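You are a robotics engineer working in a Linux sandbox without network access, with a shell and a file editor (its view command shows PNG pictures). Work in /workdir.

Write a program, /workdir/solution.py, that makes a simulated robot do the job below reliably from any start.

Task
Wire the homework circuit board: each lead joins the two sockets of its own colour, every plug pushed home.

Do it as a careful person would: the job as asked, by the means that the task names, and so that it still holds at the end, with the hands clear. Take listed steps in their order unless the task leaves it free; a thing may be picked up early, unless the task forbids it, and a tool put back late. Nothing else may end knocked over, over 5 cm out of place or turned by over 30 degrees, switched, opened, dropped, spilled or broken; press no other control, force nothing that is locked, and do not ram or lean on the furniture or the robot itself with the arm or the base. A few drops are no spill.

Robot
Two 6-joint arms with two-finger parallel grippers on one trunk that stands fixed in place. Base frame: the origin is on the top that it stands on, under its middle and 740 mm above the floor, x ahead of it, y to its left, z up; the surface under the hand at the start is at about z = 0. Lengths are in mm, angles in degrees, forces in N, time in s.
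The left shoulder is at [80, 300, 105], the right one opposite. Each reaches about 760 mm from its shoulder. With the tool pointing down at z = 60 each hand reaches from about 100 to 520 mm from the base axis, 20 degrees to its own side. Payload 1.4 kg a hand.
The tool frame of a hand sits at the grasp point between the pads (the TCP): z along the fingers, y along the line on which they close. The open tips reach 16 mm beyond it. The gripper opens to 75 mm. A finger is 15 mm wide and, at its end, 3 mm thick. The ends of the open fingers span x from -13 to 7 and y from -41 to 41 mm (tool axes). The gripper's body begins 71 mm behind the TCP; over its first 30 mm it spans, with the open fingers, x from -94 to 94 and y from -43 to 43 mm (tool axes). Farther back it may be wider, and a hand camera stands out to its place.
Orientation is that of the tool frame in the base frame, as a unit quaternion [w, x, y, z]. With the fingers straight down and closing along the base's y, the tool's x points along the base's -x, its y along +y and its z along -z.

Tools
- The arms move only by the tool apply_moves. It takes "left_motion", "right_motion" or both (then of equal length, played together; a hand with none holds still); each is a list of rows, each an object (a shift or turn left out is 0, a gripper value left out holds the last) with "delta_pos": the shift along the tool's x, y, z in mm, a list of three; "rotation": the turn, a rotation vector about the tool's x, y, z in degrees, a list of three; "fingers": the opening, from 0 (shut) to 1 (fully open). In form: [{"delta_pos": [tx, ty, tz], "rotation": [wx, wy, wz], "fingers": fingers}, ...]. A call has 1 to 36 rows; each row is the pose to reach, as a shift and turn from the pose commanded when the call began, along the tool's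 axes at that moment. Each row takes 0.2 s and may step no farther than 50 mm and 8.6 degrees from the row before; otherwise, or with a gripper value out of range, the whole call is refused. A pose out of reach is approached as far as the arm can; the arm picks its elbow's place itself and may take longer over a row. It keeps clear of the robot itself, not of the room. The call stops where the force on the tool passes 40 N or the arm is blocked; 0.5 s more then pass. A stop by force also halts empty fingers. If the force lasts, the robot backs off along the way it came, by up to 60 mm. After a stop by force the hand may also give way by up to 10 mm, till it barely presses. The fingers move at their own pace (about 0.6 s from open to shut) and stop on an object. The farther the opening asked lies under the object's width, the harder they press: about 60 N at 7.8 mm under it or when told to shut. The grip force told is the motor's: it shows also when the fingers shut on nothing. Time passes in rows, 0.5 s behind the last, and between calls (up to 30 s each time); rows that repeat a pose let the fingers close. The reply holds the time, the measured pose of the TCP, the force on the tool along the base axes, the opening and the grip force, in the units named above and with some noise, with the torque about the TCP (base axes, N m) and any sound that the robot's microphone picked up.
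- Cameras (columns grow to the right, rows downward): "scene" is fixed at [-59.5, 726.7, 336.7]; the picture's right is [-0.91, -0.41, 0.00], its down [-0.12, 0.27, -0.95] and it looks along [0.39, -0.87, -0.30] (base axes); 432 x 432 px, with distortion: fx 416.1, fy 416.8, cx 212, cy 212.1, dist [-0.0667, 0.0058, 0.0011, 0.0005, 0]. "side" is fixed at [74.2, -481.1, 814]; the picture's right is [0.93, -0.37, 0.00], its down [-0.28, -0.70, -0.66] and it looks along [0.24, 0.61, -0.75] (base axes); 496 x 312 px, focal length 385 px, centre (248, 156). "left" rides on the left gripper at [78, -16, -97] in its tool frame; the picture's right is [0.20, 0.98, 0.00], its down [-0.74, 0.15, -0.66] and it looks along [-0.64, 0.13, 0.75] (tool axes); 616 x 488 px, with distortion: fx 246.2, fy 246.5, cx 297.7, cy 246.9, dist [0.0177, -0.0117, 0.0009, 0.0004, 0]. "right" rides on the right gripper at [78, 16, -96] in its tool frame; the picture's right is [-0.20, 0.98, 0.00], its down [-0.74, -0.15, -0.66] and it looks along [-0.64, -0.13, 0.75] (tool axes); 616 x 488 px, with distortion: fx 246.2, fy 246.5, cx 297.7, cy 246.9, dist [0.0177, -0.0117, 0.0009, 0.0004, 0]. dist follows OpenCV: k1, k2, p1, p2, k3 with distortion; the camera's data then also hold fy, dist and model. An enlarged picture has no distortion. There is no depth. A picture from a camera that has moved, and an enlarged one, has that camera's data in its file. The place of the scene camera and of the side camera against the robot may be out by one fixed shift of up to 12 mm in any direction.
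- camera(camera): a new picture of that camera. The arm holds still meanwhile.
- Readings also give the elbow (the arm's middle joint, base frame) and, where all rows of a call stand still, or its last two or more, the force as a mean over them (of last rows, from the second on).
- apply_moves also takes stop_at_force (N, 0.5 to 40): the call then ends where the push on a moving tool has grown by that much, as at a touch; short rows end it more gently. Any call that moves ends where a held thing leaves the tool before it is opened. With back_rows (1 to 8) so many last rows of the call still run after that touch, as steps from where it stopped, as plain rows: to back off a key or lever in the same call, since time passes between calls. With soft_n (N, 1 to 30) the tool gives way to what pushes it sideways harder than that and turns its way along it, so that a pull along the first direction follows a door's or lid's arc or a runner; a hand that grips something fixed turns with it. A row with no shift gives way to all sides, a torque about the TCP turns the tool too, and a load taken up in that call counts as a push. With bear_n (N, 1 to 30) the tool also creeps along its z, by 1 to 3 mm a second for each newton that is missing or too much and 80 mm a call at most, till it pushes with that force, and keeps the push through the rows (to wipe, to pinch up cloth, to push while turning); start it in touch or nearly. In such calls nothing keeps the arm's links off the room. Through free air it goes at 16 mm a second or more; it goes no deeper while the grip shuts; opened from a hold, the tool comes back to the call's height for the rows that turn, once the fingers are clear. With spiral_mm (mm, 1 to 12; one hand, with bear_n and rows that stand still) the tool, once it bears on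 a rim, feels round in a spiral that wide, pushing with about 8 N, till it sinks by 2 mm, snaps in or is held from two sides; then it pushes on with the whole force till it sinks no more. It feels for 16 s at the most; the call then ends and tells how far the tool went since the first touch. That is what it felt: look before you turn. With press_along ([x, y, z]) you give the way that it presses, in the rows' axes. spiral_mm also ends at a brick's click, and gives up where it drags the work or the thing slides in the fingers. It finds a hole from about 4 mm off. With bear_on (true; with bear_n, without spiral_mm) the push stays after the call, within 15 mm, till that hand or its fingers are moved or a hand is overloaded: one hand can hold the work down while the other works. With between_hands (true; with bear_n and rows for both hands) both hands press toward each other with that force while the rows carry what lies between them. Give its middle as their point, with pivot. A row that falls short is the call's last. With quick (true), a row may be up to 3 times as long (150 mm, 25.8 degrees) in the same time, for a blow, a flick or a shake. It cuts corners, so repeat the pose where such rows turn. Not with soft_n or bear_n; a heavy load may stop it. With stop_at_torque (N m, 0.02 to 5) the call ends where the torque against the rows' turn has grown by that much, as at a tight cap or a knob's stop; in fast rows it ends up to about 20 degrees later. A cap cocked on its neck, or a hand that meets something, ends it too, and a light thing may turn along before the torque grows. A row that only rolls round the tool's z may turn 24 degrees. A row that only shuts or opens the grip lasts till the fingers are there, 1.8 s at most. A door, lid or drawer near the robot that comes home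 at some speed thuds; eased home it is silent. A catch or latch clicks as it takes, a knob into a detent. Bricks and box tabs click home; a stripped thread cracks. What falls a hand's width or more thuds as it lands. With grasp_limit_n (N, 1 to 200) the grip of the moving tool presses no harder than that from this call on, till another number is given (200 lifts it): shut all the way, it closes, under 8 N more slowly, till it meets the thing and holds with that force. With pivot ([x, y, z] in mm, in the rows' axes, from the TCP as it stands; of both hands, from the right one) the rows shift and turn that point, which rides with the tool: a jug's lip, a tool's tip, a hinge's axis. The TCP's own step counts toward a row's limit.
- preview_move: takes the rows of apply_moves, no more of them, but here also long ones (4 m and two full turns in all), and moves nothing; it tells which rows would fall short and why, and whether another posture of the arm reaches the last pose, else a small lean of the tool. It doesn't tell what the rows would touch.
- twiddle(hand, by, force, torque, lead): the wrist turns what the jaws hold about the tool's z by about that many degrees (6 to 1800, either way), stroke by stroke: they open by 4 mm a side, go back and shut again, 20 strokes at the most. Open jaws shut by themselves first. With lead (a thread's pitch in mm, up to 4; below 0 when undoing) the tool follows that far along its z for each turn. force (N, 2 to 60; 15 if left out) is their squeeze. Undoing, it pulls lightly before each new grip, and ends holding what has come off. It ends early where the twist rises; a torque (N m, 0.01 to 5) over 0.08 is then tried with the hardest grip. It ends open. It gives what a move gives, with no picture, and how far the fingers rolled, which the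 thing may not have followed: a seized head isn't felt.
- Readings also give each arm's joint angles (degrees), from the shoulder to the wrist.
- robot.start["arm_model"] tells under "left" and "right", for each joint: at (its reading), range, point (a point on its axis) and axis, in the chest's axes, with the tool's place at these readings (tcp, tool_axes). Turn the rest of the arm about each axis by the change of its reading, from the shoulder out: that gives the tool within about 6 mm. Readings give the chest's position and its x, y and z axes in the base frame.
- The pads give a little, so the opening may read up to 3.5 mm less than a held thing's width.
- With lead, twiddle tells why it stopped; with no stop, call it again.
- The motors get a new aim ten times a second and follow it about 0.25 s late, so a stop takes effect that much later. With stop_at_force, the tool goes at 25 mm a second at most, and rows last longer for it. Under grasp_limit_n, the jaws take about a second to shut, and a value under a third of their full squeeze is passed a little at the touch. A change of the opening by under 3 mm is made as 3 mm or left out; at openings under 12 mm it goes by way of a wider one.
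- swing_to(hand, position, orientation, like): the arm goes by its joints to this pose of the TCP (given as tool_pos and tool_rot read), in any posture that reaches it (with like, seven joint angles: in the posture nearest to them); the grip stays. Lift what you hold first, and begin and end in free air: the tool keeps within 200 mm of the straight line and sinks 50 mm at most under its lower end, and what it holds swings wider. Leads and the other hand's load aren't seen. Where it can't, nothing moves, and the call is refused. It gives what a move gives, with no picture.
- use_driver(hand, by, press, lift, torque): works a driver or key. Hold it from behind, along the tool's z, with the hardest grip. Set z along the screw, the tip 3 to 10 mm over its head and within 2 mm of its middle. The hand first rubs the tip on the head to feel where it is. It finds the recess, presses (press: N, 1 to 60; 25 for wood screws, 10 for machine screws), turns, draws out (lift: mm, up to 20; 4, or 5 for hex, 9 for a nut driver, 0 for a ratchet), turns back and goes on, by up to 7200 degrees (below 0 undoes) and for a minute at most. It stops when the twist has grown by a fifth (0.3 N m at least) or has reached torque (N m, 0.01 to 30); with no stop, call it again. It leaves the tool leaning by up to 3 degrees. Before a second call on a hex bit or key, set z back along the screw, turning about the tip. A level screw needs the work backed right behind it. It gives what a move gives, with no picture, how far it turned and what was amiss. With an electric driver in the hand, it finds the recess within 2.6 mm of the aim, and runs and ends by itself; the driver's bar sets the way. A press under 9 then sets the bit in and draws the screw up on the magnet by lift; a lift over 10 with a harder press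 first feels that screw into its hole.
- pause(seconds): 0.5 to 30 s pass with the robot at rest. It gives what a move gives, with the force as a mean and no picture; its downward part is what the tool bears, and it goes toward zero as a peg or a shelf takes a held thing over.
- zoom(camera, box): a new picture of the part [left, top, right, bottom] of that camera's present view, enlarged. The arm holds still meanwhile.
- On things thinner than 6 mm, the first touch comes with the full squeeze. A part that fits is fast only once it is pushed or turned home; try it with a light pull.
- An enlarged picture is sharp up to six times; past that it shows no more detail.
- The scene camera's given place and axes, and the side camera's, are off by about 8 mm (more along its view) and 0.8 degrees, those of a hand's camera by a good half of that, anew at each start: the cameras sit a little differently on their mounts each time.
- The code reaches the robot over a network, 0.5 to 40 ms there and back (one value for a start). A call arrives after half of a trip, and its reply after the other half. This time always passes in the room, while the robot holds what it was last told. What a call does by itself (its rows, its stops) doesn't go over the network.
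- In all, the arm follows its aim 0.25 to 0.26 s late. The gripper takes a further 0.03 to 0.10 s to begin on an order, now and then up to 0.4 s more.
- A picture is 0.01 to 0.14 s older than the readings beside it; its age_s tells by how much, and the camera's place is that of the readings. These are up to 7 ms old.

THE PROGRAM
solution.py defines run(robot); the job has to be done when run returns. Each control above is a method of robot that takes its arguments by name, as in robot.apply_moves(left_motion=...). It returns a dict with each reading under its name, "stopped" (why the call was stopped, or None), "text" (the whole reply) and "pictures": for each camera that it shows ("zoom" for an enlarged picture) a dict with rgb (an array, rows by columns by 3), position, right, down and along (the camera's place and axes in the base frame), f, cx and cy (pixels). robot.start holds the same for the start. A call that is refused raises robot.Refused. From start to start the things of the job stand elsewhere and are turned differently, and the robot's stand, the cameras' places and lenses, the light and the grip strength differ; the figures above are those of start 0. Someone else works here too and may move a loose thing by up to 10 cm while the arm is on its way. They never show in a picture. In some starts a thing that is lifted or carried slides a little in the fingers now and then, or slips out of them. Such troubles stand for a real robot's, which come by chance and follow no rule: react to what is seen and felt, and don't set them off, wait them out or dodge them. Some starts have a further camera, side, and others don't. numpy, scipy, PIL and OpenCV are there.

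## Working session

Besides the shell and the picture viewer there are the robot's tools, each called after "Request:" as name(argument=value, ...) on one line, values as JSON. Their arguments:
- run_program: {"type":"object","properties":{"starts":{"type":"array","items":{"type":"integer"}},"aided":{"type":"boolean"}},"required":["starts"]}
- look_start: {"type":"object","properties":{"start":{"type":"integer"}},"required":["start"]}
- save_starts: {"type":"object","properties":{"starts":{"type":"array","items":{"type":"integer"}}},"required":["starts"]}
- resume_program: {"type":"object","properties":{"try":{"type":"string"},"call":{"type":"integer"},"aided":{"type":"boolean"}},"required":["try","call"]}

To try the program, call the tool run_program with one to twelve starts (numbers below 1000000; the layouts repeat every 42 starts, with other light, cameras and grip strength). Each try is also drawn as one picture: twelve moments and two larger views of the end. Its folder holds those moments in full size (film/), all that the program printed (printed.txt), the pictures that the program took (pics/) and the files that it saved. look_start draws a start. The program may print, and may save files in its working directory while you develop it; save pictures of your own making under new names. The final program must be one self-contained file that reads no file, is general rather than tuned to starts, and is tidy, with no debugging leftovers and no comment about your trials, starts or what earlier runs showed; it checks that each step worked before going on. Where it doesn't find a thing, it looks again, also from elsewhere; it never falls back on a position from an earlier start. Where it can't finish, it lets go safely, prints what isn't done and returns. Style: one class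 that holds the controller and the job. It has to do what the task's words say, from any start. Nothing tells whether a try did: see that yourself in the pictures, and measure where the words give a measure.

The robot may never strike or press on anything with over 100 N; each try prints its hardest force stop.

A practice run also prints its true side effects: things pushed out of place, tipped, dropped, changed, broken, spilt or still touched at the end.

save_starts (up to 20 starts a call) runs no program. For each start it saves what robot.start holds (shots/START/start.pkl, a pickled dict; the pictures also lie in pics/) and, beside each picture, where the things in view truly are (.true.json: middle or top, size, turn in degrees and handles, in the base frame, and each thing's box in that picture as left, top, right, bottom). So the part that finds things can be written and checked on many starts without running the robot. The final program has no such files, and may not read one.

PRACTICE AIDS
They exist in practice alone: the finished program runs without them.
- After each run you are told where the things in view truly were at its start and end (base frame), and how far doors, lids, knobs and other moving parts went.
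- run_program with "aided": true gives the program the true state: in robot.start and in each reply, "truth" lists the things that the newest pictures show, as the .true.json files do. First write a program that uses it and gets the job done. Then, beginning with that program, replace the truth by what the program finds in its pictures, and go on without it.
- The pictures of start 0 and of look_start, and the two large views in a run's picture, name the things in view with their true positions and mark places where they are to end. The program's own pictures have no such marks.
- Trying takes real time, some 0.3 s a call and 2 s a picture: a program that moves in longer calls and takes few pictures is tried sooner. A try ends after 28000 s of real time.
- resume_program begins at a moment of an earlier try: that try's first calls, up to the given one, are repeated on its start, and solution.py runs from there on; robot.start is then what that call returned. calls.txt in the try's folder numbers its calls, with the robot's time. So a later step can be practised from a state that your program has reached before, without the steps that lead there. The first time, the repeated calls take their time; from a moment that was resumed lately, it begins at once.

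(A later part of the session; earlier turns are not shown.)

Request:
run_program(starts=[222,223,224,225,226,227,228,229,230,231,232,233])

```text
start 222: the program ran to its end; ended at 986 s after 693 calls; force stops 0; side effects: none; picture: runs/071_start222/film.png
truly, at the start (base frame, mm): yellow test lead middle [151.0, 85.0, 6.0]; yellow banana plug middle [149.0, 212.0, 6.0], turned -5.0 degrees; yellow banana plug middle [188.0, 208.0, 6.0], turned -6.0 degrees; blue test lead middle [235.0, 160.0, 5.0]; blue banana plug middle [212.0, 285.0, 6.0], turned 3.0 degrees; blue banana plug middle [252.0, 287.0, 6.0], turned 3.0 degrees; red test lead middle [295.0, -202.0, 5.0]; red banana plug middle [178.0, -194.0, 6.0], turned 77.0 degrees; red banana plug middle [187.0, -155.0, 6.0], turned 77.0 degrees; black test lead middle [303.0, 129.0, 3.0]; black banana plug middle [288.0, 247.0, 6.0], turned 0.0 degrees; black banana plug middle [330.0, 247.0, 6.0], turned 0.0 degrees; homework circuit board middle [453.0, 160.0, 62.0], turned -80.0 degrees; yellow fish t-shirt middle [426.0, 628.0, 32.0], its own corners (two of the hem, then the upper outer ends) [[408.0, 619.0, 21.0], [429.0, 613.0, 1.0], [445.0, 688.0, 1.0], [450.0, 523.0, 8.0]], the middle of its top edge [488.0, 624.0, 1.0], 19% lying open
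truly, at the end (base frame, mm): yellow test lead middle [274.0, 162.0, 25.0]; yellow banana plug middle [369.0, 290.0, 45.0], turned -80.0 degrees; yellow banana plug middle [405.0, 89.0, 45.0], turned -80.0 degrees; blue test lead middle [302.0, 128.0, 25.0]; blue banana plug middle [412.0, 48.0, 45.0], turned -79.0 degrees; blue banana plug middle [376.0, 250.0, 45.0], turned 95.0 degrees; red test lead middle [302.0, 125.0, 34.0]; red banana plug middle [397.0, 129.0, 45.0], turned -80.0 degrees; red banana plug middle [383.0, 210.0, 45.0], turned -80.0 degrees; black test lead middle [294.0, 74.0, 23.0]; black banana plug middle [390.0, 169.0, 45.0], turned -79.0 degrees; black banana plug middle [419.0, 8.0, 45.0], turned -79.0 degrees; yellow fish t-shirt middle [426.0, 628.0, 32.0], its own corners (two of the hem, then the upper outer ends) [[408.0, 619.0, 21.0], [429.0, 613.0, 1.0], [445.0, 688.0, 1.0], [450.0, 523.0, 8.0]], the middle of its top edge [488.0, 624.0, 1.0], 19% lying open; homework circuit board middle [453.0, 160.0, 62.0], turned -80.0 degrees

start 223: the program ran to its end; ended at 1310 s after 903 calls; force stops 0; side effects: none; picture: runs/071_start223/film.png
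truly, at the start (base frame, mm): yellow test lead middle [172.0, 84.0, 5.0]; yellow banana plug middle [151.0, 210.0, 6.0], turned -1.0 degrees; yellow banana plug middle [185.0, 213.0, 6.0], turned 0.0 degrees; blue test lead middle [207.0, 167.0, 3.0]; blue banana plug middle [221.0, 295.0, 6.0], turned -17.0 degrees; blue banana plug middle [260.0, 283.0, 6.0], turned -17.0 degrees; red test lead middle [267.0, -224.0, 5.0]; red banana plug middle [157.0, -185.0, 6.0], turned 61.0 degrees; red banana plug middle [176.0, -150.0, 6.0], turned 61.0 degrees; black test lead middle [310.0, 146.0, 3.0]; black banana plug middle [304.0, 266.0, 6.0], turned -5.0 degrees; black banana plug middle [345.0, 262.0, 6.0], turned -4.0 degrees; homework circuit board middle [470.0, 130.0, 62.0], turned -74.0 degrees; yellow fish t-shirt middle [426.0, 628.0, 32.0], its own corners (two of the hem, then the upper outer ends) [[408.0, 619.0, 21.0], [429.0, 613.0, 1.0], [445.0, 688.0, 1.0], [450.0, 523.0, 8.0]], the middle of its top edge [488.0, 624.0, 1.0], 19% lying open
truly, at the end (base frame, mm): yellow test lead middle [294.0, 120.0, 26.0]; yellow banana plug middle [380.0, 255.0, 45.0], turned -75.0 degrees; yellow banana plug middle [431.0, 57.0, 45.0], turned -73.0 degrees; blue test lead middle [325.0, 87.0, 24.0]; blue banana plug middle [441.0, 17.0, 45.0], turned -76.0 degrees; blue banana plug middle [390.0, 215.0, 45.0], turned -73.0 degrees; red test lead middle [303.0, 110.0, 29.0]; red banana plug middle [421.0, 96.0, 45.0], turned -76.0 degrees; red banana plug middle [400.0, 176.0, 45.0], turned -75.0 degrees; black test lead middle [342.0, 32.0, 23.0]; black banana plug middle [451.0, -23.0, 45.0], turned -75.0 degrees; black banana plug middle [410.0,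 136.0, 45.0], turned -75.0 degrees; yellow fish t-shirt middle [426.0, 628.0, 32.0], its own corners (two of the hem, then the upper outer ends) [[408.0, 619.0, 21.0], [429.0, 613.0, 1.0], [445.0, 688.0, 1.0], [450.0, 523.0, 8.0]], the middle of its top edge [488.0, 624.0, 1.0], 19% lying open; homework circuit board middle [474.0, 131.0, 62.0], turned -76.0 degrees
the black plug cannot be pushed in as it is held
the red plug did not go into its socket

start 224: the program ran to its end; ended at 1923 s after 1279 calls; force stops 0; side effects: none; picture: runs/071_start224/film.png
truly, at the start (base frame, mm): yellow test lead middle [174.0, 117.0, 6.0]; yellow banana plug middle [148.0, 242.0, 6.0], turned 5.0 degrees; yellow banana plug middle [188.0, 245.0, 6.0], turned 5.0 degrees; blue test lead middle [237.0, 101.0, 6.0]; blue banana plug middle [221.0, 227.0, 6.0], turned 0.0 degrees; blue banana plug middle [262.0, 226.0, 6.0], turned 0.0 degrees; red test lead middle [335.0, -71.0, 5.0]; red banana plug middle [236.0, -133.0, 6.0], turned 113.0 degrees; red banana plug middle [220.0, -96.0, 6.0], turned 113.0 degrees; black test lead middle [323.0, 131.0, 3.0]; black banana plug middle [294.0, 247.0, 6.0], turned 7.0 degrees; black banana plug middle [336.0, 252.0, 6.0], turned 7.0 degrees; homework circuit board middle [452.0, 140.0, 62.0], turned -78.0 degrees; yellow fish t-shirt middle [426.0, 628.0, 32.0], its own corners (two of the hem, then the upper outer ends) [[408.0, 619.0, 21.0], [429.0, 613.0, 1.0], [445.0, 688.0, 1.0], [450.0, 523.0, 8.0]], the middle of its top edge [488.0, 624.0, 1.0], 19% lying open
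truly, at the end (base frame, mm): yellow test lead middle [311.0, 187.0, 29.0]; yellow banana plug middle [430.0, 294.0, 45.0], turned -90.0 degrees; yellow banana plug middle [427.0, 89.0, 45.0], turned -90.0 degrees; blue test lead middle [312.0, 147.0, 25.0]; blue banana plug middle [429.0, 253.0, 45.0], turned -89.0 degrees; blue banana plug middle [426.0, 48.0, 45.0], turned -90.0 degrees; red test lead middle [410.0, 153.0, 51.0]; red banana plug middle [425.0, 130.0, 45.0], turned 88.0 degrees; red banana plug middle [428.0, 212.0, 45.0], turned -91.0 degrees; black test lead middle [329.0, 74.0, 35.0]; black banana plug middle [428.0, 171.0, 45.0], turned -90.0 degrees; black banana plug middle [426.0, 7.0, 45.0], turned -91.0 degrees; yellow fish t-shirt middle [426.0, 628.0, 32.0], its own corners (two of the hem, then the upper outer ends) [[408.0, 619.0, 21.0], [429.0, 613.0, 1.0], [445.0, 688.0, 1.0], [450.0, 523.0, 8.0]], the middle of its top edge [488.0, 624.0, 1.0], 19% lying open; homework circuit board middle [488.0, 149.0, 62.0], turned -91.0 degrees
the black plug did not go into its socket
the black plug did not go into its socket
the black plug did not go into its socket
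Not done: the red plug is not home in socket 5 from the left.

start 225: the program ran to its end; ended at 962 s after 694 calls; force stops 0; side effects: none; picture: runs/071_start225/film.png
truly, at the start (base frame, mm): yellow test lead middle [226.0, 85.0, 4.0]; yellow banana plug middle [205.0, 212.0, 6.0], turned 0.0 degrees; yellow banana plug middle [246.0, 212.0, 6.0], turned 0.0 degrees; blue test lead middle [237.0, 155.0, 7.0]; blue banana plug middle [256.0, 282.0, 6.0], turned -20.0 degrees; blue banana plug middle [294.0, 269.0, 6.0], turned -19.0 degrees; red test lead middle [337.0, -140.0, 5.0]; red banana plug middle [231.0, -190.0, 6.0], turned 106.0 degrees; red banana plug middle [220.0, -152.0, 6.0], turned 106.0 degrees; black test lead middle [360.0, 113.0, 3.0]; black banana plug middle [349.0, 232.0, 6.0], turned -3.0 degrees; black banana plug middle [391.0, 230.0, 6.0], turned -3.0 degrees; homework circuit board middle [492.0, 161.0, 62.0], turned -94.0 degrees; yellow fish t-shirt middle [476.0, 628.0, 32.0], its own corners (two of the hem, then the upper outer ends) [[458.0, 619.0, 21.0], [479.0, 613.0, 1.0], [495.0, 688.0, 1.0], [500.0, 523.0, 8.0]], the middle of its top edge [538.0, 624.0, 1.0], 19% lying open; notions tray middle [250.0, -190.0, -200.0], turned 0.0 degrees
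truly, at the end (base frame, mm): yellow test lead middle [319.0, 210.0, 25.0]; yellow banana plug middle [443.0, 308.0, 45.0], turned -94.0 degrees; yellow banana plug middle [428.0, 104.0, 45.0], turned -92.0 degrees; blue test lead middle [339.0, 166.0, 24.0]; blue banana plug middle [425.0, 63.0, 45.0], turned -94.0 degrees; blue banana plug middle [440.0, 267.0, 45.0], turned -93.0 degrees; red test lead middle [333.0, 195.0, 25.0]; red banana plug middle [431.0, 144.0, 45.0], turned -94.0 degrees; red banana plug middle [437.0, 226.0, 45.0], turned 86.0 degrees; black test lead middle [336.0, 110.0, 26.0]; black banana plug middle [422.0, 22.0, 45.0], turned -94.0 degrees; black banana plug middle [434.0, 185.0, 45.0], turned -93.0 degrees; yellow fish t-shirt middle [476.0, 628.0, 32.0], its own corners (two of the hem, then the upper outer ends) [[458.0, 619.0, 21.0], [479.0, 613.0, 1.0], [495.0, 688.0, 1.0], [500.0, 523.0, 8.0]], the middle of its top edge [538.0, 624.0, 1.0], 19% lying open; homework circuit board middle [492.0, 161.0, 62.0], turned -94.0 degrees; notions tray middle [250.0, -190.0, -200.0], turned 0.0 degrees
the red plug cannot be pushed in as it is held

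start 226: the program ran to its end; ended at 1185 s after 835 calls; force stops 0; side effects: none; picture: runs/071_start226/film.png
truly, at the start (base frame, mm): yellow test lead middle [182.0, 92.0, 5.0]; yellow banana plug middle [153.0, 220.0, 6.0], turned 0.0 degrees; yellow banana plug middle [194.0, 219.0, 6.0], turned 0.0 degrees; blue test lead middle [238.0, 168.0, 7.0]; blue banana plug middle [256.0, 294.0, 6.0], turned -17.0 degrees; blue banana plug middle [294.0, 282.0, 6.0], turned -17.0 degrees; red test lead middle [269.0, -161.0, 5.0]; red banana plug middle [166.0, -217.0, 6.0], turned 109.0 degrees; red banana plug middle [153.0, -179.0, 6.0], turned 109.0 degrees; black test lead middle [291.0, 83.0, 3.0]; black banana plug middle [299.0, 201.0, 6.0], turned -8.0 degrees; black banana plug middle [339.0, 195.0, 6.0], turned -8.0 degrees; homework circuit board middle [449.0, 92.0, 62.0], turned -81.0 degrees; yellow fish t-shirt middle [426.0, 628.0, 32.0], its own corners (two of the hem, then the upper outer ends) [[408.0, 619.0, 21.0], [429.0, 613.0, 1.0], [445.0, 688.0, 1.0], [450.0, 523.0, 8.0]], the middle of its top edge [488.0, 624.0, 1.0], 19% lying open
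truly, at the end (base frame, mm): yellow test lead middle [271.0, 93.0, 26.0]; yellow banana plug middle [367.0, 223.0, 45.0], turned -80.0 degrees; yellow banana plug middle [401.0, 21.0, 45.0], turned -79.0 degrees; blue test lead middle [297.0, 75.0, 23.0]; blue banana plug middle [373.0, 183.0, 45.0], turned -80.0 degrees; blue banana plug middle [407.0, -19.0, 45.0], turned 100.0 degrees; red test lead middle [302.0, 57.0, 27.0]; red banana plug middle [394.0, 62.0, 45.0], turned 100.0 degrees; red banana plug middle [380.0, 143.0, 45.0], turned -80.0 degrees; black test lead middle [340.0, -8.0, 21.0]; black banana plug middle [414.0, -60.0, 45.0], turned -80.0 degrees; black banana plug middle [387.0, 102.0, 45.0], turned -80.0 degrees; yellow fish t-shirt middle [426.0, 628.0, 32.0], its own corners (two of the hem, then the upper outer ends) [[408.0, 619.0, 21.0], [429.0, 613.0, 1.0], [445.0, 688.0, 1.0], [450.0, 523.0, 8.0]], the middle of its top edge [488.0, 624.0, 1.0], 19% lying open; homework circuit board middle [450.0, 92.0, 62.0], turned -80.0 degrees
something is caught in the fingers with the black plug
something holds the left hand back
something holds the left hand back
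something holds the left hand back
something holds the left hand back

start 227: the program ran to its end; ended at 2267 s after 1712 calls; force stops 0; side effects: circuit board tipped; circuit board was pushed out of place; picture: runs/071_start227/film.png
truly, at the start (base frame, mm): yellow test lead middle [256.0, 170.0, 3.0]; yellow banana plug middle [160.0, 258.0, 6.0], turned 38.0 degrees; yellow banana plug middle [191.0, 283.0, 6.0], turned 38.0 degrees; blue test lead middle [244.0, 25.0, 5.0]; blue banana plug middle [218.0, 167.0, 7.0], turned 8.0 degrees; blue banana plug middle [276.0, 130.0, 6.0], turned 5.0 degrees; red test lead middle [260.0, -165.0, 5.0]; red banana plug middle [143.0, -180.0, 6.0], turned 88.0 degrees; red banana plug middle [145.0, -139.0, 6.0], turned 88.0 degrees; black test lead middle [278.0, 162.0, 5.0]; black banana plug middle [288.0, 282.0, 6.0], turned -14.0 degrees; black banana plug middle [327.0, 272.0, 6.0], turned -13.0 degrees; homework circuit board middle [449.0, 105.0, 62.0], turned -77.0 degrees; yellow fish t-shirt middle [426.0, 628.0, 32.0], its own corners (two of the hem, then the upper outer ends) [[408.0, 619.0, 21.0], [429.0, 613.0, 1.0], [445.0, 688.0, 1.0], [450.0, 523.0, 8.0]], the middle of its top edge [488.0, 624.0, 1.0], 19% lying open
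truly, at the end (base frame, mm): yellow test lead middle [377.0, 174.0, 11.0]; yellow banana plug middle [425.0, 295.0, 6.0], turned 149.0 degrees; yellow banana plug middle [438.0, 279.0, 6.0], turned 138.0 degrees; blue test lead middle [360.0, 40.0, 45.0]; blue banana plug middle [310.0, -58.0, 112.0], turned 36.0 degrees; blue banana plug middle [328.0, 242.0, 6.0], turned -163.0 degrees; red test lead middle [259.0, -169.0, 4.0]; red banana plug middle [144.0, -180.0, 6.0], turned 88.0 degrees; red banana plug middle [145.0, -139.0, 6.0], turned 88.0 degrees; black test lead middle [348.0, 165.0, 75.0]; black banana plug middle [298.0, 188.0, 110.0], turned -15.0 degrees; black banana plug middle [323.0, 102.0, 106.0], turned -88.0 degrees; yellow fish t-shirt middle [437.0, 666.0, 31.0], its own corners (two of the hem, then the upper outer ends) [[421.0, 666.0, 21.0], [436.0, 652.0, 1.0], [476.0, 715.0, 1.0], [425.0, 553.0, 10.0]], the middle of its top edge [493.0, 637.0, 2.0], 20% lying open; homework circuit board middle [288.0, 44.0, 50.0], turned 93.0 degrees
the blue plug cannot be pushed in as it is held
the right hand was stopped in row 4 (right hand): the held thing left the tool; the commanded pose is now the measured one
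the fingers did not close on the blue plug
something holds the left hand back
something holds the left hand back
something holds the left hand back
something holds the left hand back
something holds the left hand back
something holds the left hand back
the board is not to be seen
the board is not to be seen
the board is not to be seen
the board is not to be seen
the board is not to be seen
the board is not to be seen
the board is not to be seen
the board is not to be seen
the board is not to be seen
the board is not to be seen
the board is not to be seen
the board is not to be seen
the board is not to be seen
the board is not to be seen
the board is not to be seen
the board is not to be seen
the board is not to be seen
the board is not to be seen
the board is not to be seen
the board is not to be seen
the board is not to be seen
the board is not to be seen
the board is not to be seen
the board is not to be seen
the board is not to be seen
the board is not to be seen
the board is not to be seen
the board is not to be seen
the board is not to be seen
the board is not to be seen
the board is not to be seen
the board is not to be seen
the board is not to be seen
the board is not to be seen
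the board is not to be seen
the board is not to be seen
the board is not to be seen
the board is not to be seen
the board is not to be seen
the board is not to be seen
the board is not to be seen
the board is not to be seen
the board is not to be seen
the board is not to be seen
the board is not to be seen
the board is not to be seen
the board is not to be seen
the board is not to be seen
the board is not to be seen
the board is not to be seen
the board is not to be seen
the board is not to be seen
the board is not to be seen
the board is not to be seen
the board is not to be seen
the board is not to be seen
the board is not to be seen
the board is not to be seen
the board is not to be seen
the board is not to be seen
the board is not to be seen
Not done: the yellow plug is not home in socket 1 from the left.
Not done: the red plug is not home in socket 3 from the left.
Not done: the red plug is not home in socket 5 from the left.
Not done: the yellow plug is not home in socket 6 from the left.
Not done: the blue plug is not home in socket 7 from the left.

start 228: the program ran to its end; ended at 1102 s after 754 calls; force stops 0; side effects: none; picture: runs/071_start228/film.png
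truly, at the start (base frame, mm): yellow test lead middle [148.0, 101.0, 6.0]; yellow banana plug middle [148.0, 229.0, 6.0], turned -7.0 degrees; yellow banana plug middle [188.0, 224.0, 6.0], turned -7.0 degrees; blue test lead middle [237.0, 86.0, 4.0]; blue banana plug middle [221.0, 212.0, 6.0], turned 0.0 degrees; blue banana plug middle [262.0, 212.0, 6.0], turned 0.0 degrees; red test lead middle [258.0, -218.0, 5.0]; red banana plug middle [144.0, -192.0, 6.0], turned 68.0 degrees; red banana plug middle [159.0, -154.0, 6.0], turned 68.0 degrees; black test lead middle [303.0, 94.0, 4.0]; black banana plug middle [290.0, 212.0, 6.0], turned 0.0 degrees; black banana plug middle [331.0, 212.0, 6.0], turned 0.0 degrees; homework circuit board middle [460.0, 151.0, 62.0], turned -75.0 degrees; yellow fish t-shirt middle [426.0, 628.0, 32.0], its own corners (two of the hem, then the upper outer ends) [[408.0, 619.0, 21.0], [429.0, 613.0, 1.0], [445.0, 688.0, 1.0], [450.0, 523.0, 8.0]], the middle of its top edge [488.0, 624.0, 1.0], 19% lying open
truly, at the end (base frame, mm): yellow test lead middle [279.0, 144.0, 28.0]; yellow banana plug middle [365.0, 274.0, 45.0], turned -75.0 degrees; yellow banana plug middle [417.0, 76.0, 45.0], turned -75.0 degrees; blue test lead middle [348.0, 84.0, 33.0]; blue banana plug middle [375.0, 235.0, 45.0], turned -73.0 degrees; blue banana plug middle [428.0, 37.0, 45.0], turned 105.0 degrees; red test lead middle [288.0, 131.0, 29.0]; red banana plug middle [407.0, 116.0, 45.0], turned -75.0 degrees; red banana plug middle [386.0, 195.0, 45.0], turned -75.0 degrees; black test lead middle [330.0, 54.0, 20.0]; black banana plug middle [439.0, -3.0, 45.0], turned -75.0 degrees; black banana plug middle [396.0, 155.0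, 45.0], turned -74.0 degrees; yellow fish t-shirt middle [426.0, 628.0, 32.0], its own corners (two of the hem, then the upper outer ends) [[408.0, 619.0, 21.0], [429.0, 613.0, 1.0], [445.0, 688.0, 1.0], [450.0, 523.0, 8.0]], the middle of its top edge [488.0, 624.0, 1.0], 19% lying open; homework circuit board middle [460.0, 151.0, 62.0], turned -75.0 degrees
the fingers did not close on the blue plug

start 229: the program ran to its end; ended at 967 s after 690 calls; force stops 0; side effects: none; picture: runs/071_start229/film.png
truly, at the start (base frame, mm): yellow test lead middle [168.0, 85.0, 6.0]; yellow banana plug middle [153.0, 212.0, 6.0], turned 0.0 degrees; yellow banana plug middle [193.0, 212.0, 6.0], turned 0.0 degrees; blue test lead middle [237.0, 86.0, 5.0]; blue banana plug middle [221.0, 212.0, 6.0], turned 0.0 degrees; blue banana plug middle [261.0, 212.0, 6.0], turned 0.0 degrees; red test lead middle [316.0, -184.0, 5.0]; red banana plug middle [204.0, -219.0, 6.0], turned 98.0 degrees; red banana plug middle [199.0, -180.0, 6.0], turned 98.0 degrees; black test lead middle [308.0, 107.0, 3.0]; black banana plug middle [291.0, 225.0, 6.0], turned 1.0 degrees; black banana plug middle [332.0, 226.0, 6.0], turned 2.0 degrees; homework circuit board middle [460.0, 158.0, 62.0], turned -79.0 degrees; yellow fish t-shirt middle [426.0, 628.0, 32.0], its own corners (two of the hem, then the upper outer ends) [[408.0, 619.0, 21.0], [429.0, 613.0, 1.0], [445.0, 688.0, 1.0], [450.0, 523.0, 8.0]], the middle of its top edge [488.0, 624.0, 1.0], 19% lying open
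truly, at the end (base frame, mm): yellow test lead middle [281.0, 159.0, 27.0]; yellow banana plug middle [373.0, 287.0, 45.0], turned -78.0 degrees; yellow banana plug middle [414.0, 86.0, 45.0], turned -78.0 degrees; blue test lead middle [297.0, 125.0, 27.0]; blue banana plug middle [422.0, 46.0, 45.0], turned -77.0 degrees; blue banana plug middle [381.0, 247.0, 45.0], turned 101.0 degrees; red test lead middle [314.0, 126.0, 38.0]; red banana plug middle [389.0, 207.0, 45.0], turned -79.0 degrees; red banana plug middle [406.0, 126.0, 45.0], turned -79.0 degrees; black test lead middle [325.0, 66.0, 24.0]; black banana plug middle [430.0, 6.0, 45.0], turned -78.0 degrees; black banana plug middle [397.0, 166.0, 45.0], turned -77.0 degrees; yellow fish t-shirt middle [426.0, 628.0, 32.0], its own corners (two of the hem, then the upper outer ends) [[408.0, 619.0, 21.0], [429.0, 613.0, 1.0], [445.0, 688.0, 1.0], [450.0, 523.0, 8.0]], the middle of its top edge [488.0, 624.0, 1.0], 19% lying open; homework circuit board middle [460.0, 158.0, 62.0], turned -79.0 degrees

start 230: the program ran to its end; ended at 1104 s after 739 calls; force stops 0; side effects: none; picture: runs/071_start230/film.png
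truly, at the start (base frame, mm): yellow test lead middle [227.0, 54.0, 5.0]; yellow banana plug middle [201.0, 182.0, 6.0], turned 0.0 degrees; yellow banana plug middle [243.0, 181.0, 6.0], turned 0.0 degrees; blue test lead middle [294.0, 36.0, 4.0]; blue banana plug middle [271.0, 162.0, 6.0], turned 0.0 degrees; blue banana plug middle [313.0, 162.0, 6.0], turned 0.0 degrees; red test lead middle [390.0, -83.0, 4.0]; black test lead middle [348.0, 25.0, 4.0]; black banana plug middle [352.0, 144.0, 6.0], turned -9.0 degrees; black banana plug middle [391.0, 138.0, 6.0], turned -8.0 degrees; homework circuit board middle [516.0, 82.0, 62.0], turned -86.0 degrees; yellow fish t-shirt middle [476.0, 578.0, 32.0], its own corners (two of the hem, then the upper outer ends) [[458.0, 569.0, 21.0], [479.0, 563.0, 1.0], [495.0, 638.0, 1.0], [500.0, 473.0, 8.0]], the middle of its top edge [538.0, 574.0, 1.0], 19% lying open
truly, at the end (base frame, mm): yellow test lead middle [338.0, 100.0, 26.0]; yellow banana plug middle [446.0, 221.0, 45.0], turned -85.0 degrees; yellow banana plug middle [461.0, 16.0, 45.0], turned -85.0 degrees; blue test lead middle [359.0, 70.0, 27.0]; blue banana plug middle [464.0, -25.0, 45.0], turned -85.0 degrees; blue banana plug middle [449.0, 180.0, 45.0], turned 94.0 degrees; red test lead middle [380.0, 61.0, 37.0]; red banana plug middle [452.0, 139.0, 45.0], turned -86.0 degrees; red banana plug middle [458.0, 57.0, 45.0], turned -85.0 degrees; black test lead middle [371.0, 9.0, 24.0]; black banana plug middle [467.0, -66.0, 45.0], turned -85.0 degrees; black banana plug middle [455.0, 98.0, 45.0], turned -83.0 degrees; yellow fish t-shirt middle [476.0, 578.0, 32.0], its own corners (two of the hem, then the upper outer ends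) [[458.0, 569.0, 21.0], [479.0, 563.0, 1.0], [495.0, 638.0, 1.0], [500.0, 473.0, 8.0]], the middle of its top edge [538.0, 574.0, 1.0], 19% lying open; homework circuit board middle [516.0, 82.0, 62.0], turned -86.0 degrees
the blue plug cannot be pushed in as it is held

start 231: the program ran to its end; ended at 997 s after 714 calls; force stops 0; side effects: none; picture: runs/071_start231/film.png
truly, at the start (base frame, mm): yellow test lead middle [168.0, 35.0, 6.0]; yellow banana plug middle [153.0, 162.0, 6.0], turned 0.0 degrees; yellow banana plug middle [193.0, 162.0, 6.0], turned 0.0 degrees; blue test lead middle [238.0, 36.0, 5.0]; blue banana plug middle [221.0, 162.0, 6.0], turned 0.0 degrees; blue banana plug middle [263.0, 162.0, 6.0], turned 0.0 degrees; red test lead middle [337.0, -252.0, 5.0]; red banana plug middle [221.0, -267.0, 6.0], turned 89.0 degrees; red banana plug middle [222.0, -227.0, 6.0], turned 88.0 degrees; black test lead middle [294.0, 112.0, 6.0]; black banana plug middle [296.0, 231.0, 6.0], turned -7.0 degrees; black banana plug middle [336.0, 226.0, 6.0], turned -7.0 degrees; homework circuit board middle [473.0, 65.0, 62.0], turned -87.0 degrees; yellow fish t-shirt middle [426.0, 578.0, 32.0], its own corners (two of the hem, then the upper outer ends) [[408.0, 569.0, 21.0], [429.0, 563.0, 1.0], [445.0, 638.0, 1.0], [450.0, 473.0, 8.0]], the middle of its top edge [488.0, 574.0, 1.0], 19% lying open
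truly, at the end (base frame, mm): yellow test lead middle [316.0, 94.0, 27.0]; yellow banana plug middle [416.0, 1.0, 45.0], turned -87.0 degrees; yellow banana plug middle [406.0, 206.0, 45.0], turned -87.0 degrees; blue test lead middle [298.0, 55.0, 24.0]; blue banana plug middle [408.0, 165.0, 45.0], turned -86.0 degrees; blue banana plug middle [418.0, -40.0, 45.0], turned -86.0 degrees; red test lead middle [302.0, 70.0, 25.0]; red banana plug middle [414.0, 42.0, 45.0], turned 93.0 degrees; red banana plug middle [410.0, 124.0, 45.0], turned -87.0 degrees; black test lead middle [326.0, -1.0, 26.0]; black banana plug middle [420.0, -81.0, 45.0], turned -86.0 degrees; black banana plug middle [412.0, 83.0, 45.0], turned -86.0 degrees; yellow fish t-shirt middle [426.0, 578.0, 32.0], its own corners (two of the hem, then the upper outer ends) [[408.0, 569.0, 21.0], [429.0, 563.0, 1.0], [445.0, 638.0, 1.0], [450.0, 473.0, 8.0]], the middle of its top edge [488.0, 574.0, 1.0], 19% lying open; homework circuit board middle [473.0, 65.0, 62.0], turned -87.0 degrees
the yellow plug cannot be pushed in as it is held

start 232: the program ran to its end; ended at 1303 s after 917 calls; force stops 0; side effects: none; picture: runs/071_start232/film.png
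truly, at the start (base frame, mm): yellow test lead middle [203.0, 133.0, 5.0]; yellow banana plug middle [150.0, 252.0, 6.0], turned 10.0 degrees; yellow banana plug middle [190.0, 259.0, 6.0], turned 11.0 degrees; blue test lead middle [245.0, 86.0, 4.0]; blue banana plug middle [223.0, 212.0, 6.0], turned 0.0 degrees; blue banana plug middle [263.0, 212.0, 6.0], turned 0.0 degrees; red test lead middle [278.0, -160.0, 5.0]; red banana plug middle [163.0, -186.0, 6.0], turned 94.0 degrees; red banana plug middle [161.0, -146.0, 6.0], turned 93.0 degrees; black test lead middle [365.0, 133.0, 3.0]; black banana plug middle [305.0, 238.0, 6.0], turned 22.0 degrees; black banana plug middle [342.0, 253.0, 6.0], turned 22.0 degrees; homework circuit board middle [445.0, 163.0, 63.0], turned -86.0 degrees; yellow fish t-shirt middle [426.0, 628.0, 32.0], its own corners (two of the hem, then the upper outer ends) [[408.0, 619.0, 21.0], [429.0, 613.0, 1.0], [445.0, 688.0, 1.0], [450.0, 523.0, 8.0]], the middle of its top edge [488.0, 624.0, 1.0], 19% lying open
truly, at the end (base frame, mm): yellow test lead middle [270.0, 178.0, 28.0]; yellow banana plug middle [376.0, 302.0, 45.0], turned -86.0 degrees; yellow banana plug middle [388.0, 98.0, 45.0], turned -86.0 degrees; blue test lead middle [270.0, 153.0, 22.0]; blue banana plug middle [378.0, 261.0, 45.0], turned 92.0 degrees; blue banana plug middle [390.0, 57.0, 45.0], turned 91.0 degrees; red test lead middle [277.0, 173.0, 19.0]; red banana plug middle [385.0, 139.0, 45.0], turned 94.0 degrees; red banana plug middle [380.0, 220.0, 45.0], turned -87.0 degrees; black test lead middle [353.0, 66.0, 19.0]; black banana plug middle [393.0, 16.0, 45.0], turned 92.0 degrees; black banana plug middle [383.0, 180.0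, 45.0], turned -86.0 degrees; yellow fish t-shirt middle [426.0, 628.0, 32.0], its own corners (two of the hem, then the upper outer ends) [[408.0, 619.0, 21.0], [429.0, 613.0, 1.0], [445.0, 688.0, 1.0], [450.0, 523.0, 8.0]], the middle of its top edge [488.0, 624.0, 1.0], 19% lying open; homework circuit board middle [444.0, 163.0, 62.0], turned -87.0 degrees
something holds the left hand back
the black plug did not go into its socket
the fingers did not close on the red plug

start 233: the program ran to its end; ended at 1702 s after 1138 calls; force stops 0; side effects: none; picture: runs/071_start233/film.png
truly, at the start (base frame, mm): yellow test lead middle [218.0, -15.0, 6.0]; yellow banana plug middle [203.0, 112.0, 6.0], turned 0.0 degrees; yellow banana plug middle [243.0, 112.0, 6.0], turned 0.0 degrees; blue test lead middle [287.0, -14.0, 5.0]; blue banana plug middle [271.0, 112.0, 6.0], turned 0.0 degrees; blue banana plug middle [311.0, 112.0, 6.0], turned 0.0 degrees; red test lead middle [358.0, -309.0, 5.0]; red banana plug middle [240.0, -309.0, 6.0], turned 81.0 degrees; red banana plug middle [247.0, -269.0, 6.0], turned 80.0 degrees; black test lead middle [359.0, -33.0, 3.0]; black banana plug middle [341.0, 85.0, 6.0], turned 2.0 degrees; black banana plug middle [382.0, 86.0, 6.0], turned 2.0 degrees; homework circuit board middle [461.0, 68.0, 62.0], turned -89.0 degrees; yellow fish t-shirt middle [476.0, 528.0, 32.0], its own corners (two of the hem, then the upper outer ends) [[458.0, 519.0, 21.0], [479.0, 513.0, 1.0], [495.0, 588.0, 1.0], [500.0, 423.0, 8.0]], the middle of its top edge [538.0, 524.0, 1.0], 19% lying open
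truly, at the end (base frame, mm): yellow test lead middle [317.0, 132.0, 28.0]; yellow banana plug middle [446.0, 223.0, 45.0], turned -97.0 degrees; yellow banana plug middle [419.0, 19.0, 45.0], turned -97.0 degrees; blue test lead middle [337.0, 71.0, 24.0]; blue banana plug middle [414.0, -21.0, 45.0], turned -98.0 degrees; blue banana plug middle [440.0, 182.0, 45.0], turned -96.0 degrees; red test lead middle [405.0, 85.0, 52.0]; red banana plug middle [424.0, 60.0, 45.0], turned -96.0 degrees; red banana plug middle [435.0, 141.0, 45.0], turned -98.0 degrees; black test lead middle [310.0, 21.0, 32.0]; black banana plug middle [430.0, 101.0, 45.0], turned 107.0 degrees; black banana plug middle [408.0, -62.0, 45.0], turned -97.0 degrees; yellow fish t-shirt middle [476.0, 528.0, 32.0], its own corners (two of the hem, then the upper outer ends) [[458.0, 519.0, 21.0], [479.0, 513.0, 1.0], [495.0, 588.0, 1.0], [500.0, 423.0, 8.0]], the middle of its top edge [538.0, 524.0, 1.0], 19% lying open; homework circuit board middle [487.0, 73.0, 62.0], turned -98.0 degrees
the right hand was stopped in row 4 (right hand): the held thing left the tool; the commanded pose is now the measured one
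the yellow plug did not go into its socket
the red plug cannot be pushed in as it is held
the red plug did not go into its socket
```

```bash
cd /workdir; ls runs/071_start227/film; ls runs/071_start227/pics/*.png | sed 's/.*\///; s/.png//' | sort -n | head -150 | tr '\n' ' '
```

```text
00_0s.png
01_55s.png
02_112s.png
03_222s.png
04_346s.png
05_534s.png
06_732s.png
07_905s.png
08_1113s.png
09_1523s.png
10_1875s.png
11_2267s.png
000_left 000_right 000_scene 000_side 008_right 011_right 013_right 016_right 018_right 020_right 023_right 027_left 029_left 032_left 034_left 037_left 039_left 041_left 045_right 049_left 052_left 054_left 055_zoom 056_zoom 059_zoom 061_zoom 087_left 088_zoom 100_zoom 102_zoom 122_zoom 127_zoom 128_right 130_right 140_zoom 141_right 144_zoom 145_right 147_right 175_left 176_zoom 178_left 179_zoom 184_zoom 186_zoom 196_zoom 205_zoom 206_right 208_right 218_zoom 219_right 221_zoom 222_right 224_right 245_right 246_zoom 255_left 256_zoom 257_zoom 262_zoom 264_zoom 274_zoom 300_left 301_zoom 304_left 305_zoom 309_left 313_zoom 315_zoom 329_zoom 333_zoom 334_right 337_right 346_zoom 347_right 349_zoom 350_right 352_right 382_left 383_zoom 385_left 386_zoom 391_zoom 393_zoom 425_left 426_zoom 427_zoom 429_left 430_zoom 435_zoom 437_zoom 478_left 479_zoom 488_left 489_zoom 497_left 502_left 520_left 523_left 528_left 531_left 539_left 542_left 548_left 551_left 560_left 563_left 568_left 571_left 582_left 585_left 590_left 593_left 601_left 604_left 610_left 613_left 623_left 626_left 631_left 634_left 644_left 647_left 652_left 655_left 664_left 667_left 672_left 676_left 686_left 689_left 694_left 697_left 707_left 710_left 716_left 719_left 728_left 731_left 736_left 739_left 748_left 752_left 757_left 760_left 770_left 773_left 778_left 781_left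 792_left 
```

View /workdir/runs/071_start227/film.png

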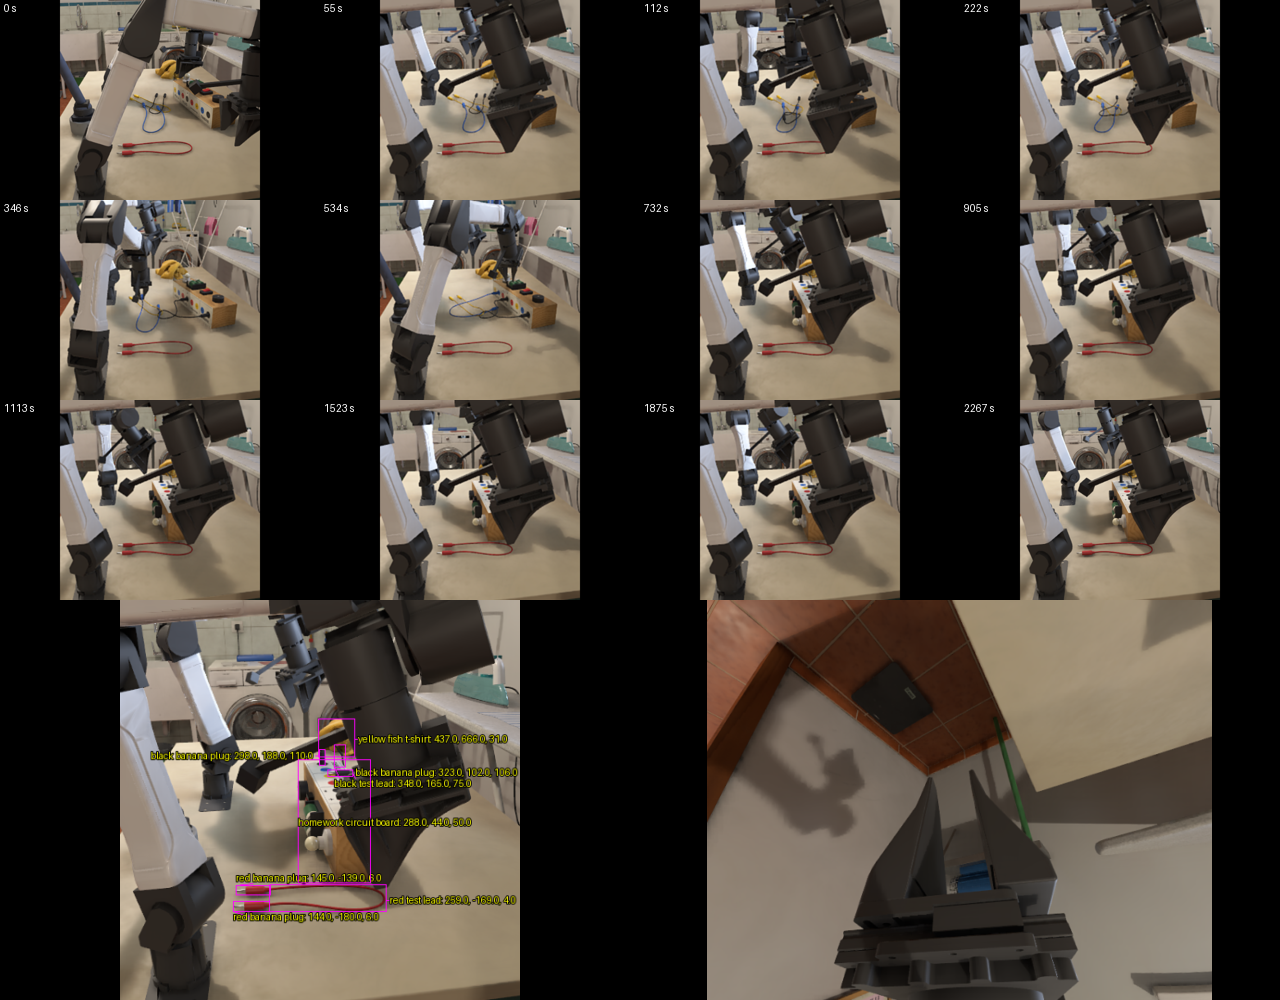

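```bash
cd /workdir; ls; ls runs | tail -20; cmp solution.py runs/job_071.py && echo same; wc -l src/*.py job.py
```

```text
__pycache__
job.py
pics
runs
shots
solution.py
src
start0
tools
viz
070_start221
071_start222
071_start223
071_start224
071_start225
071_start226
071_start227
071_start228
071_start229
071_start230
071_start231
071_start232
071_start233
job_018.py
job_044.py
job_062.py
job_066.py
job_070.py
job_071.py
src_066
same
    95 src/00_head.py
   180 src/10_geom.py
   245 src/20_motion.py
    89 src/30_camera.py
   224 src/40_panel.py
   177 src/50_plugs.py
    98 src/55_close.py
   135 src/60_find.py
   221 src/70_plan.py
   323 src/80_handle.py
   218 src/90_job.py
  2005 job.py
  4010 total
```

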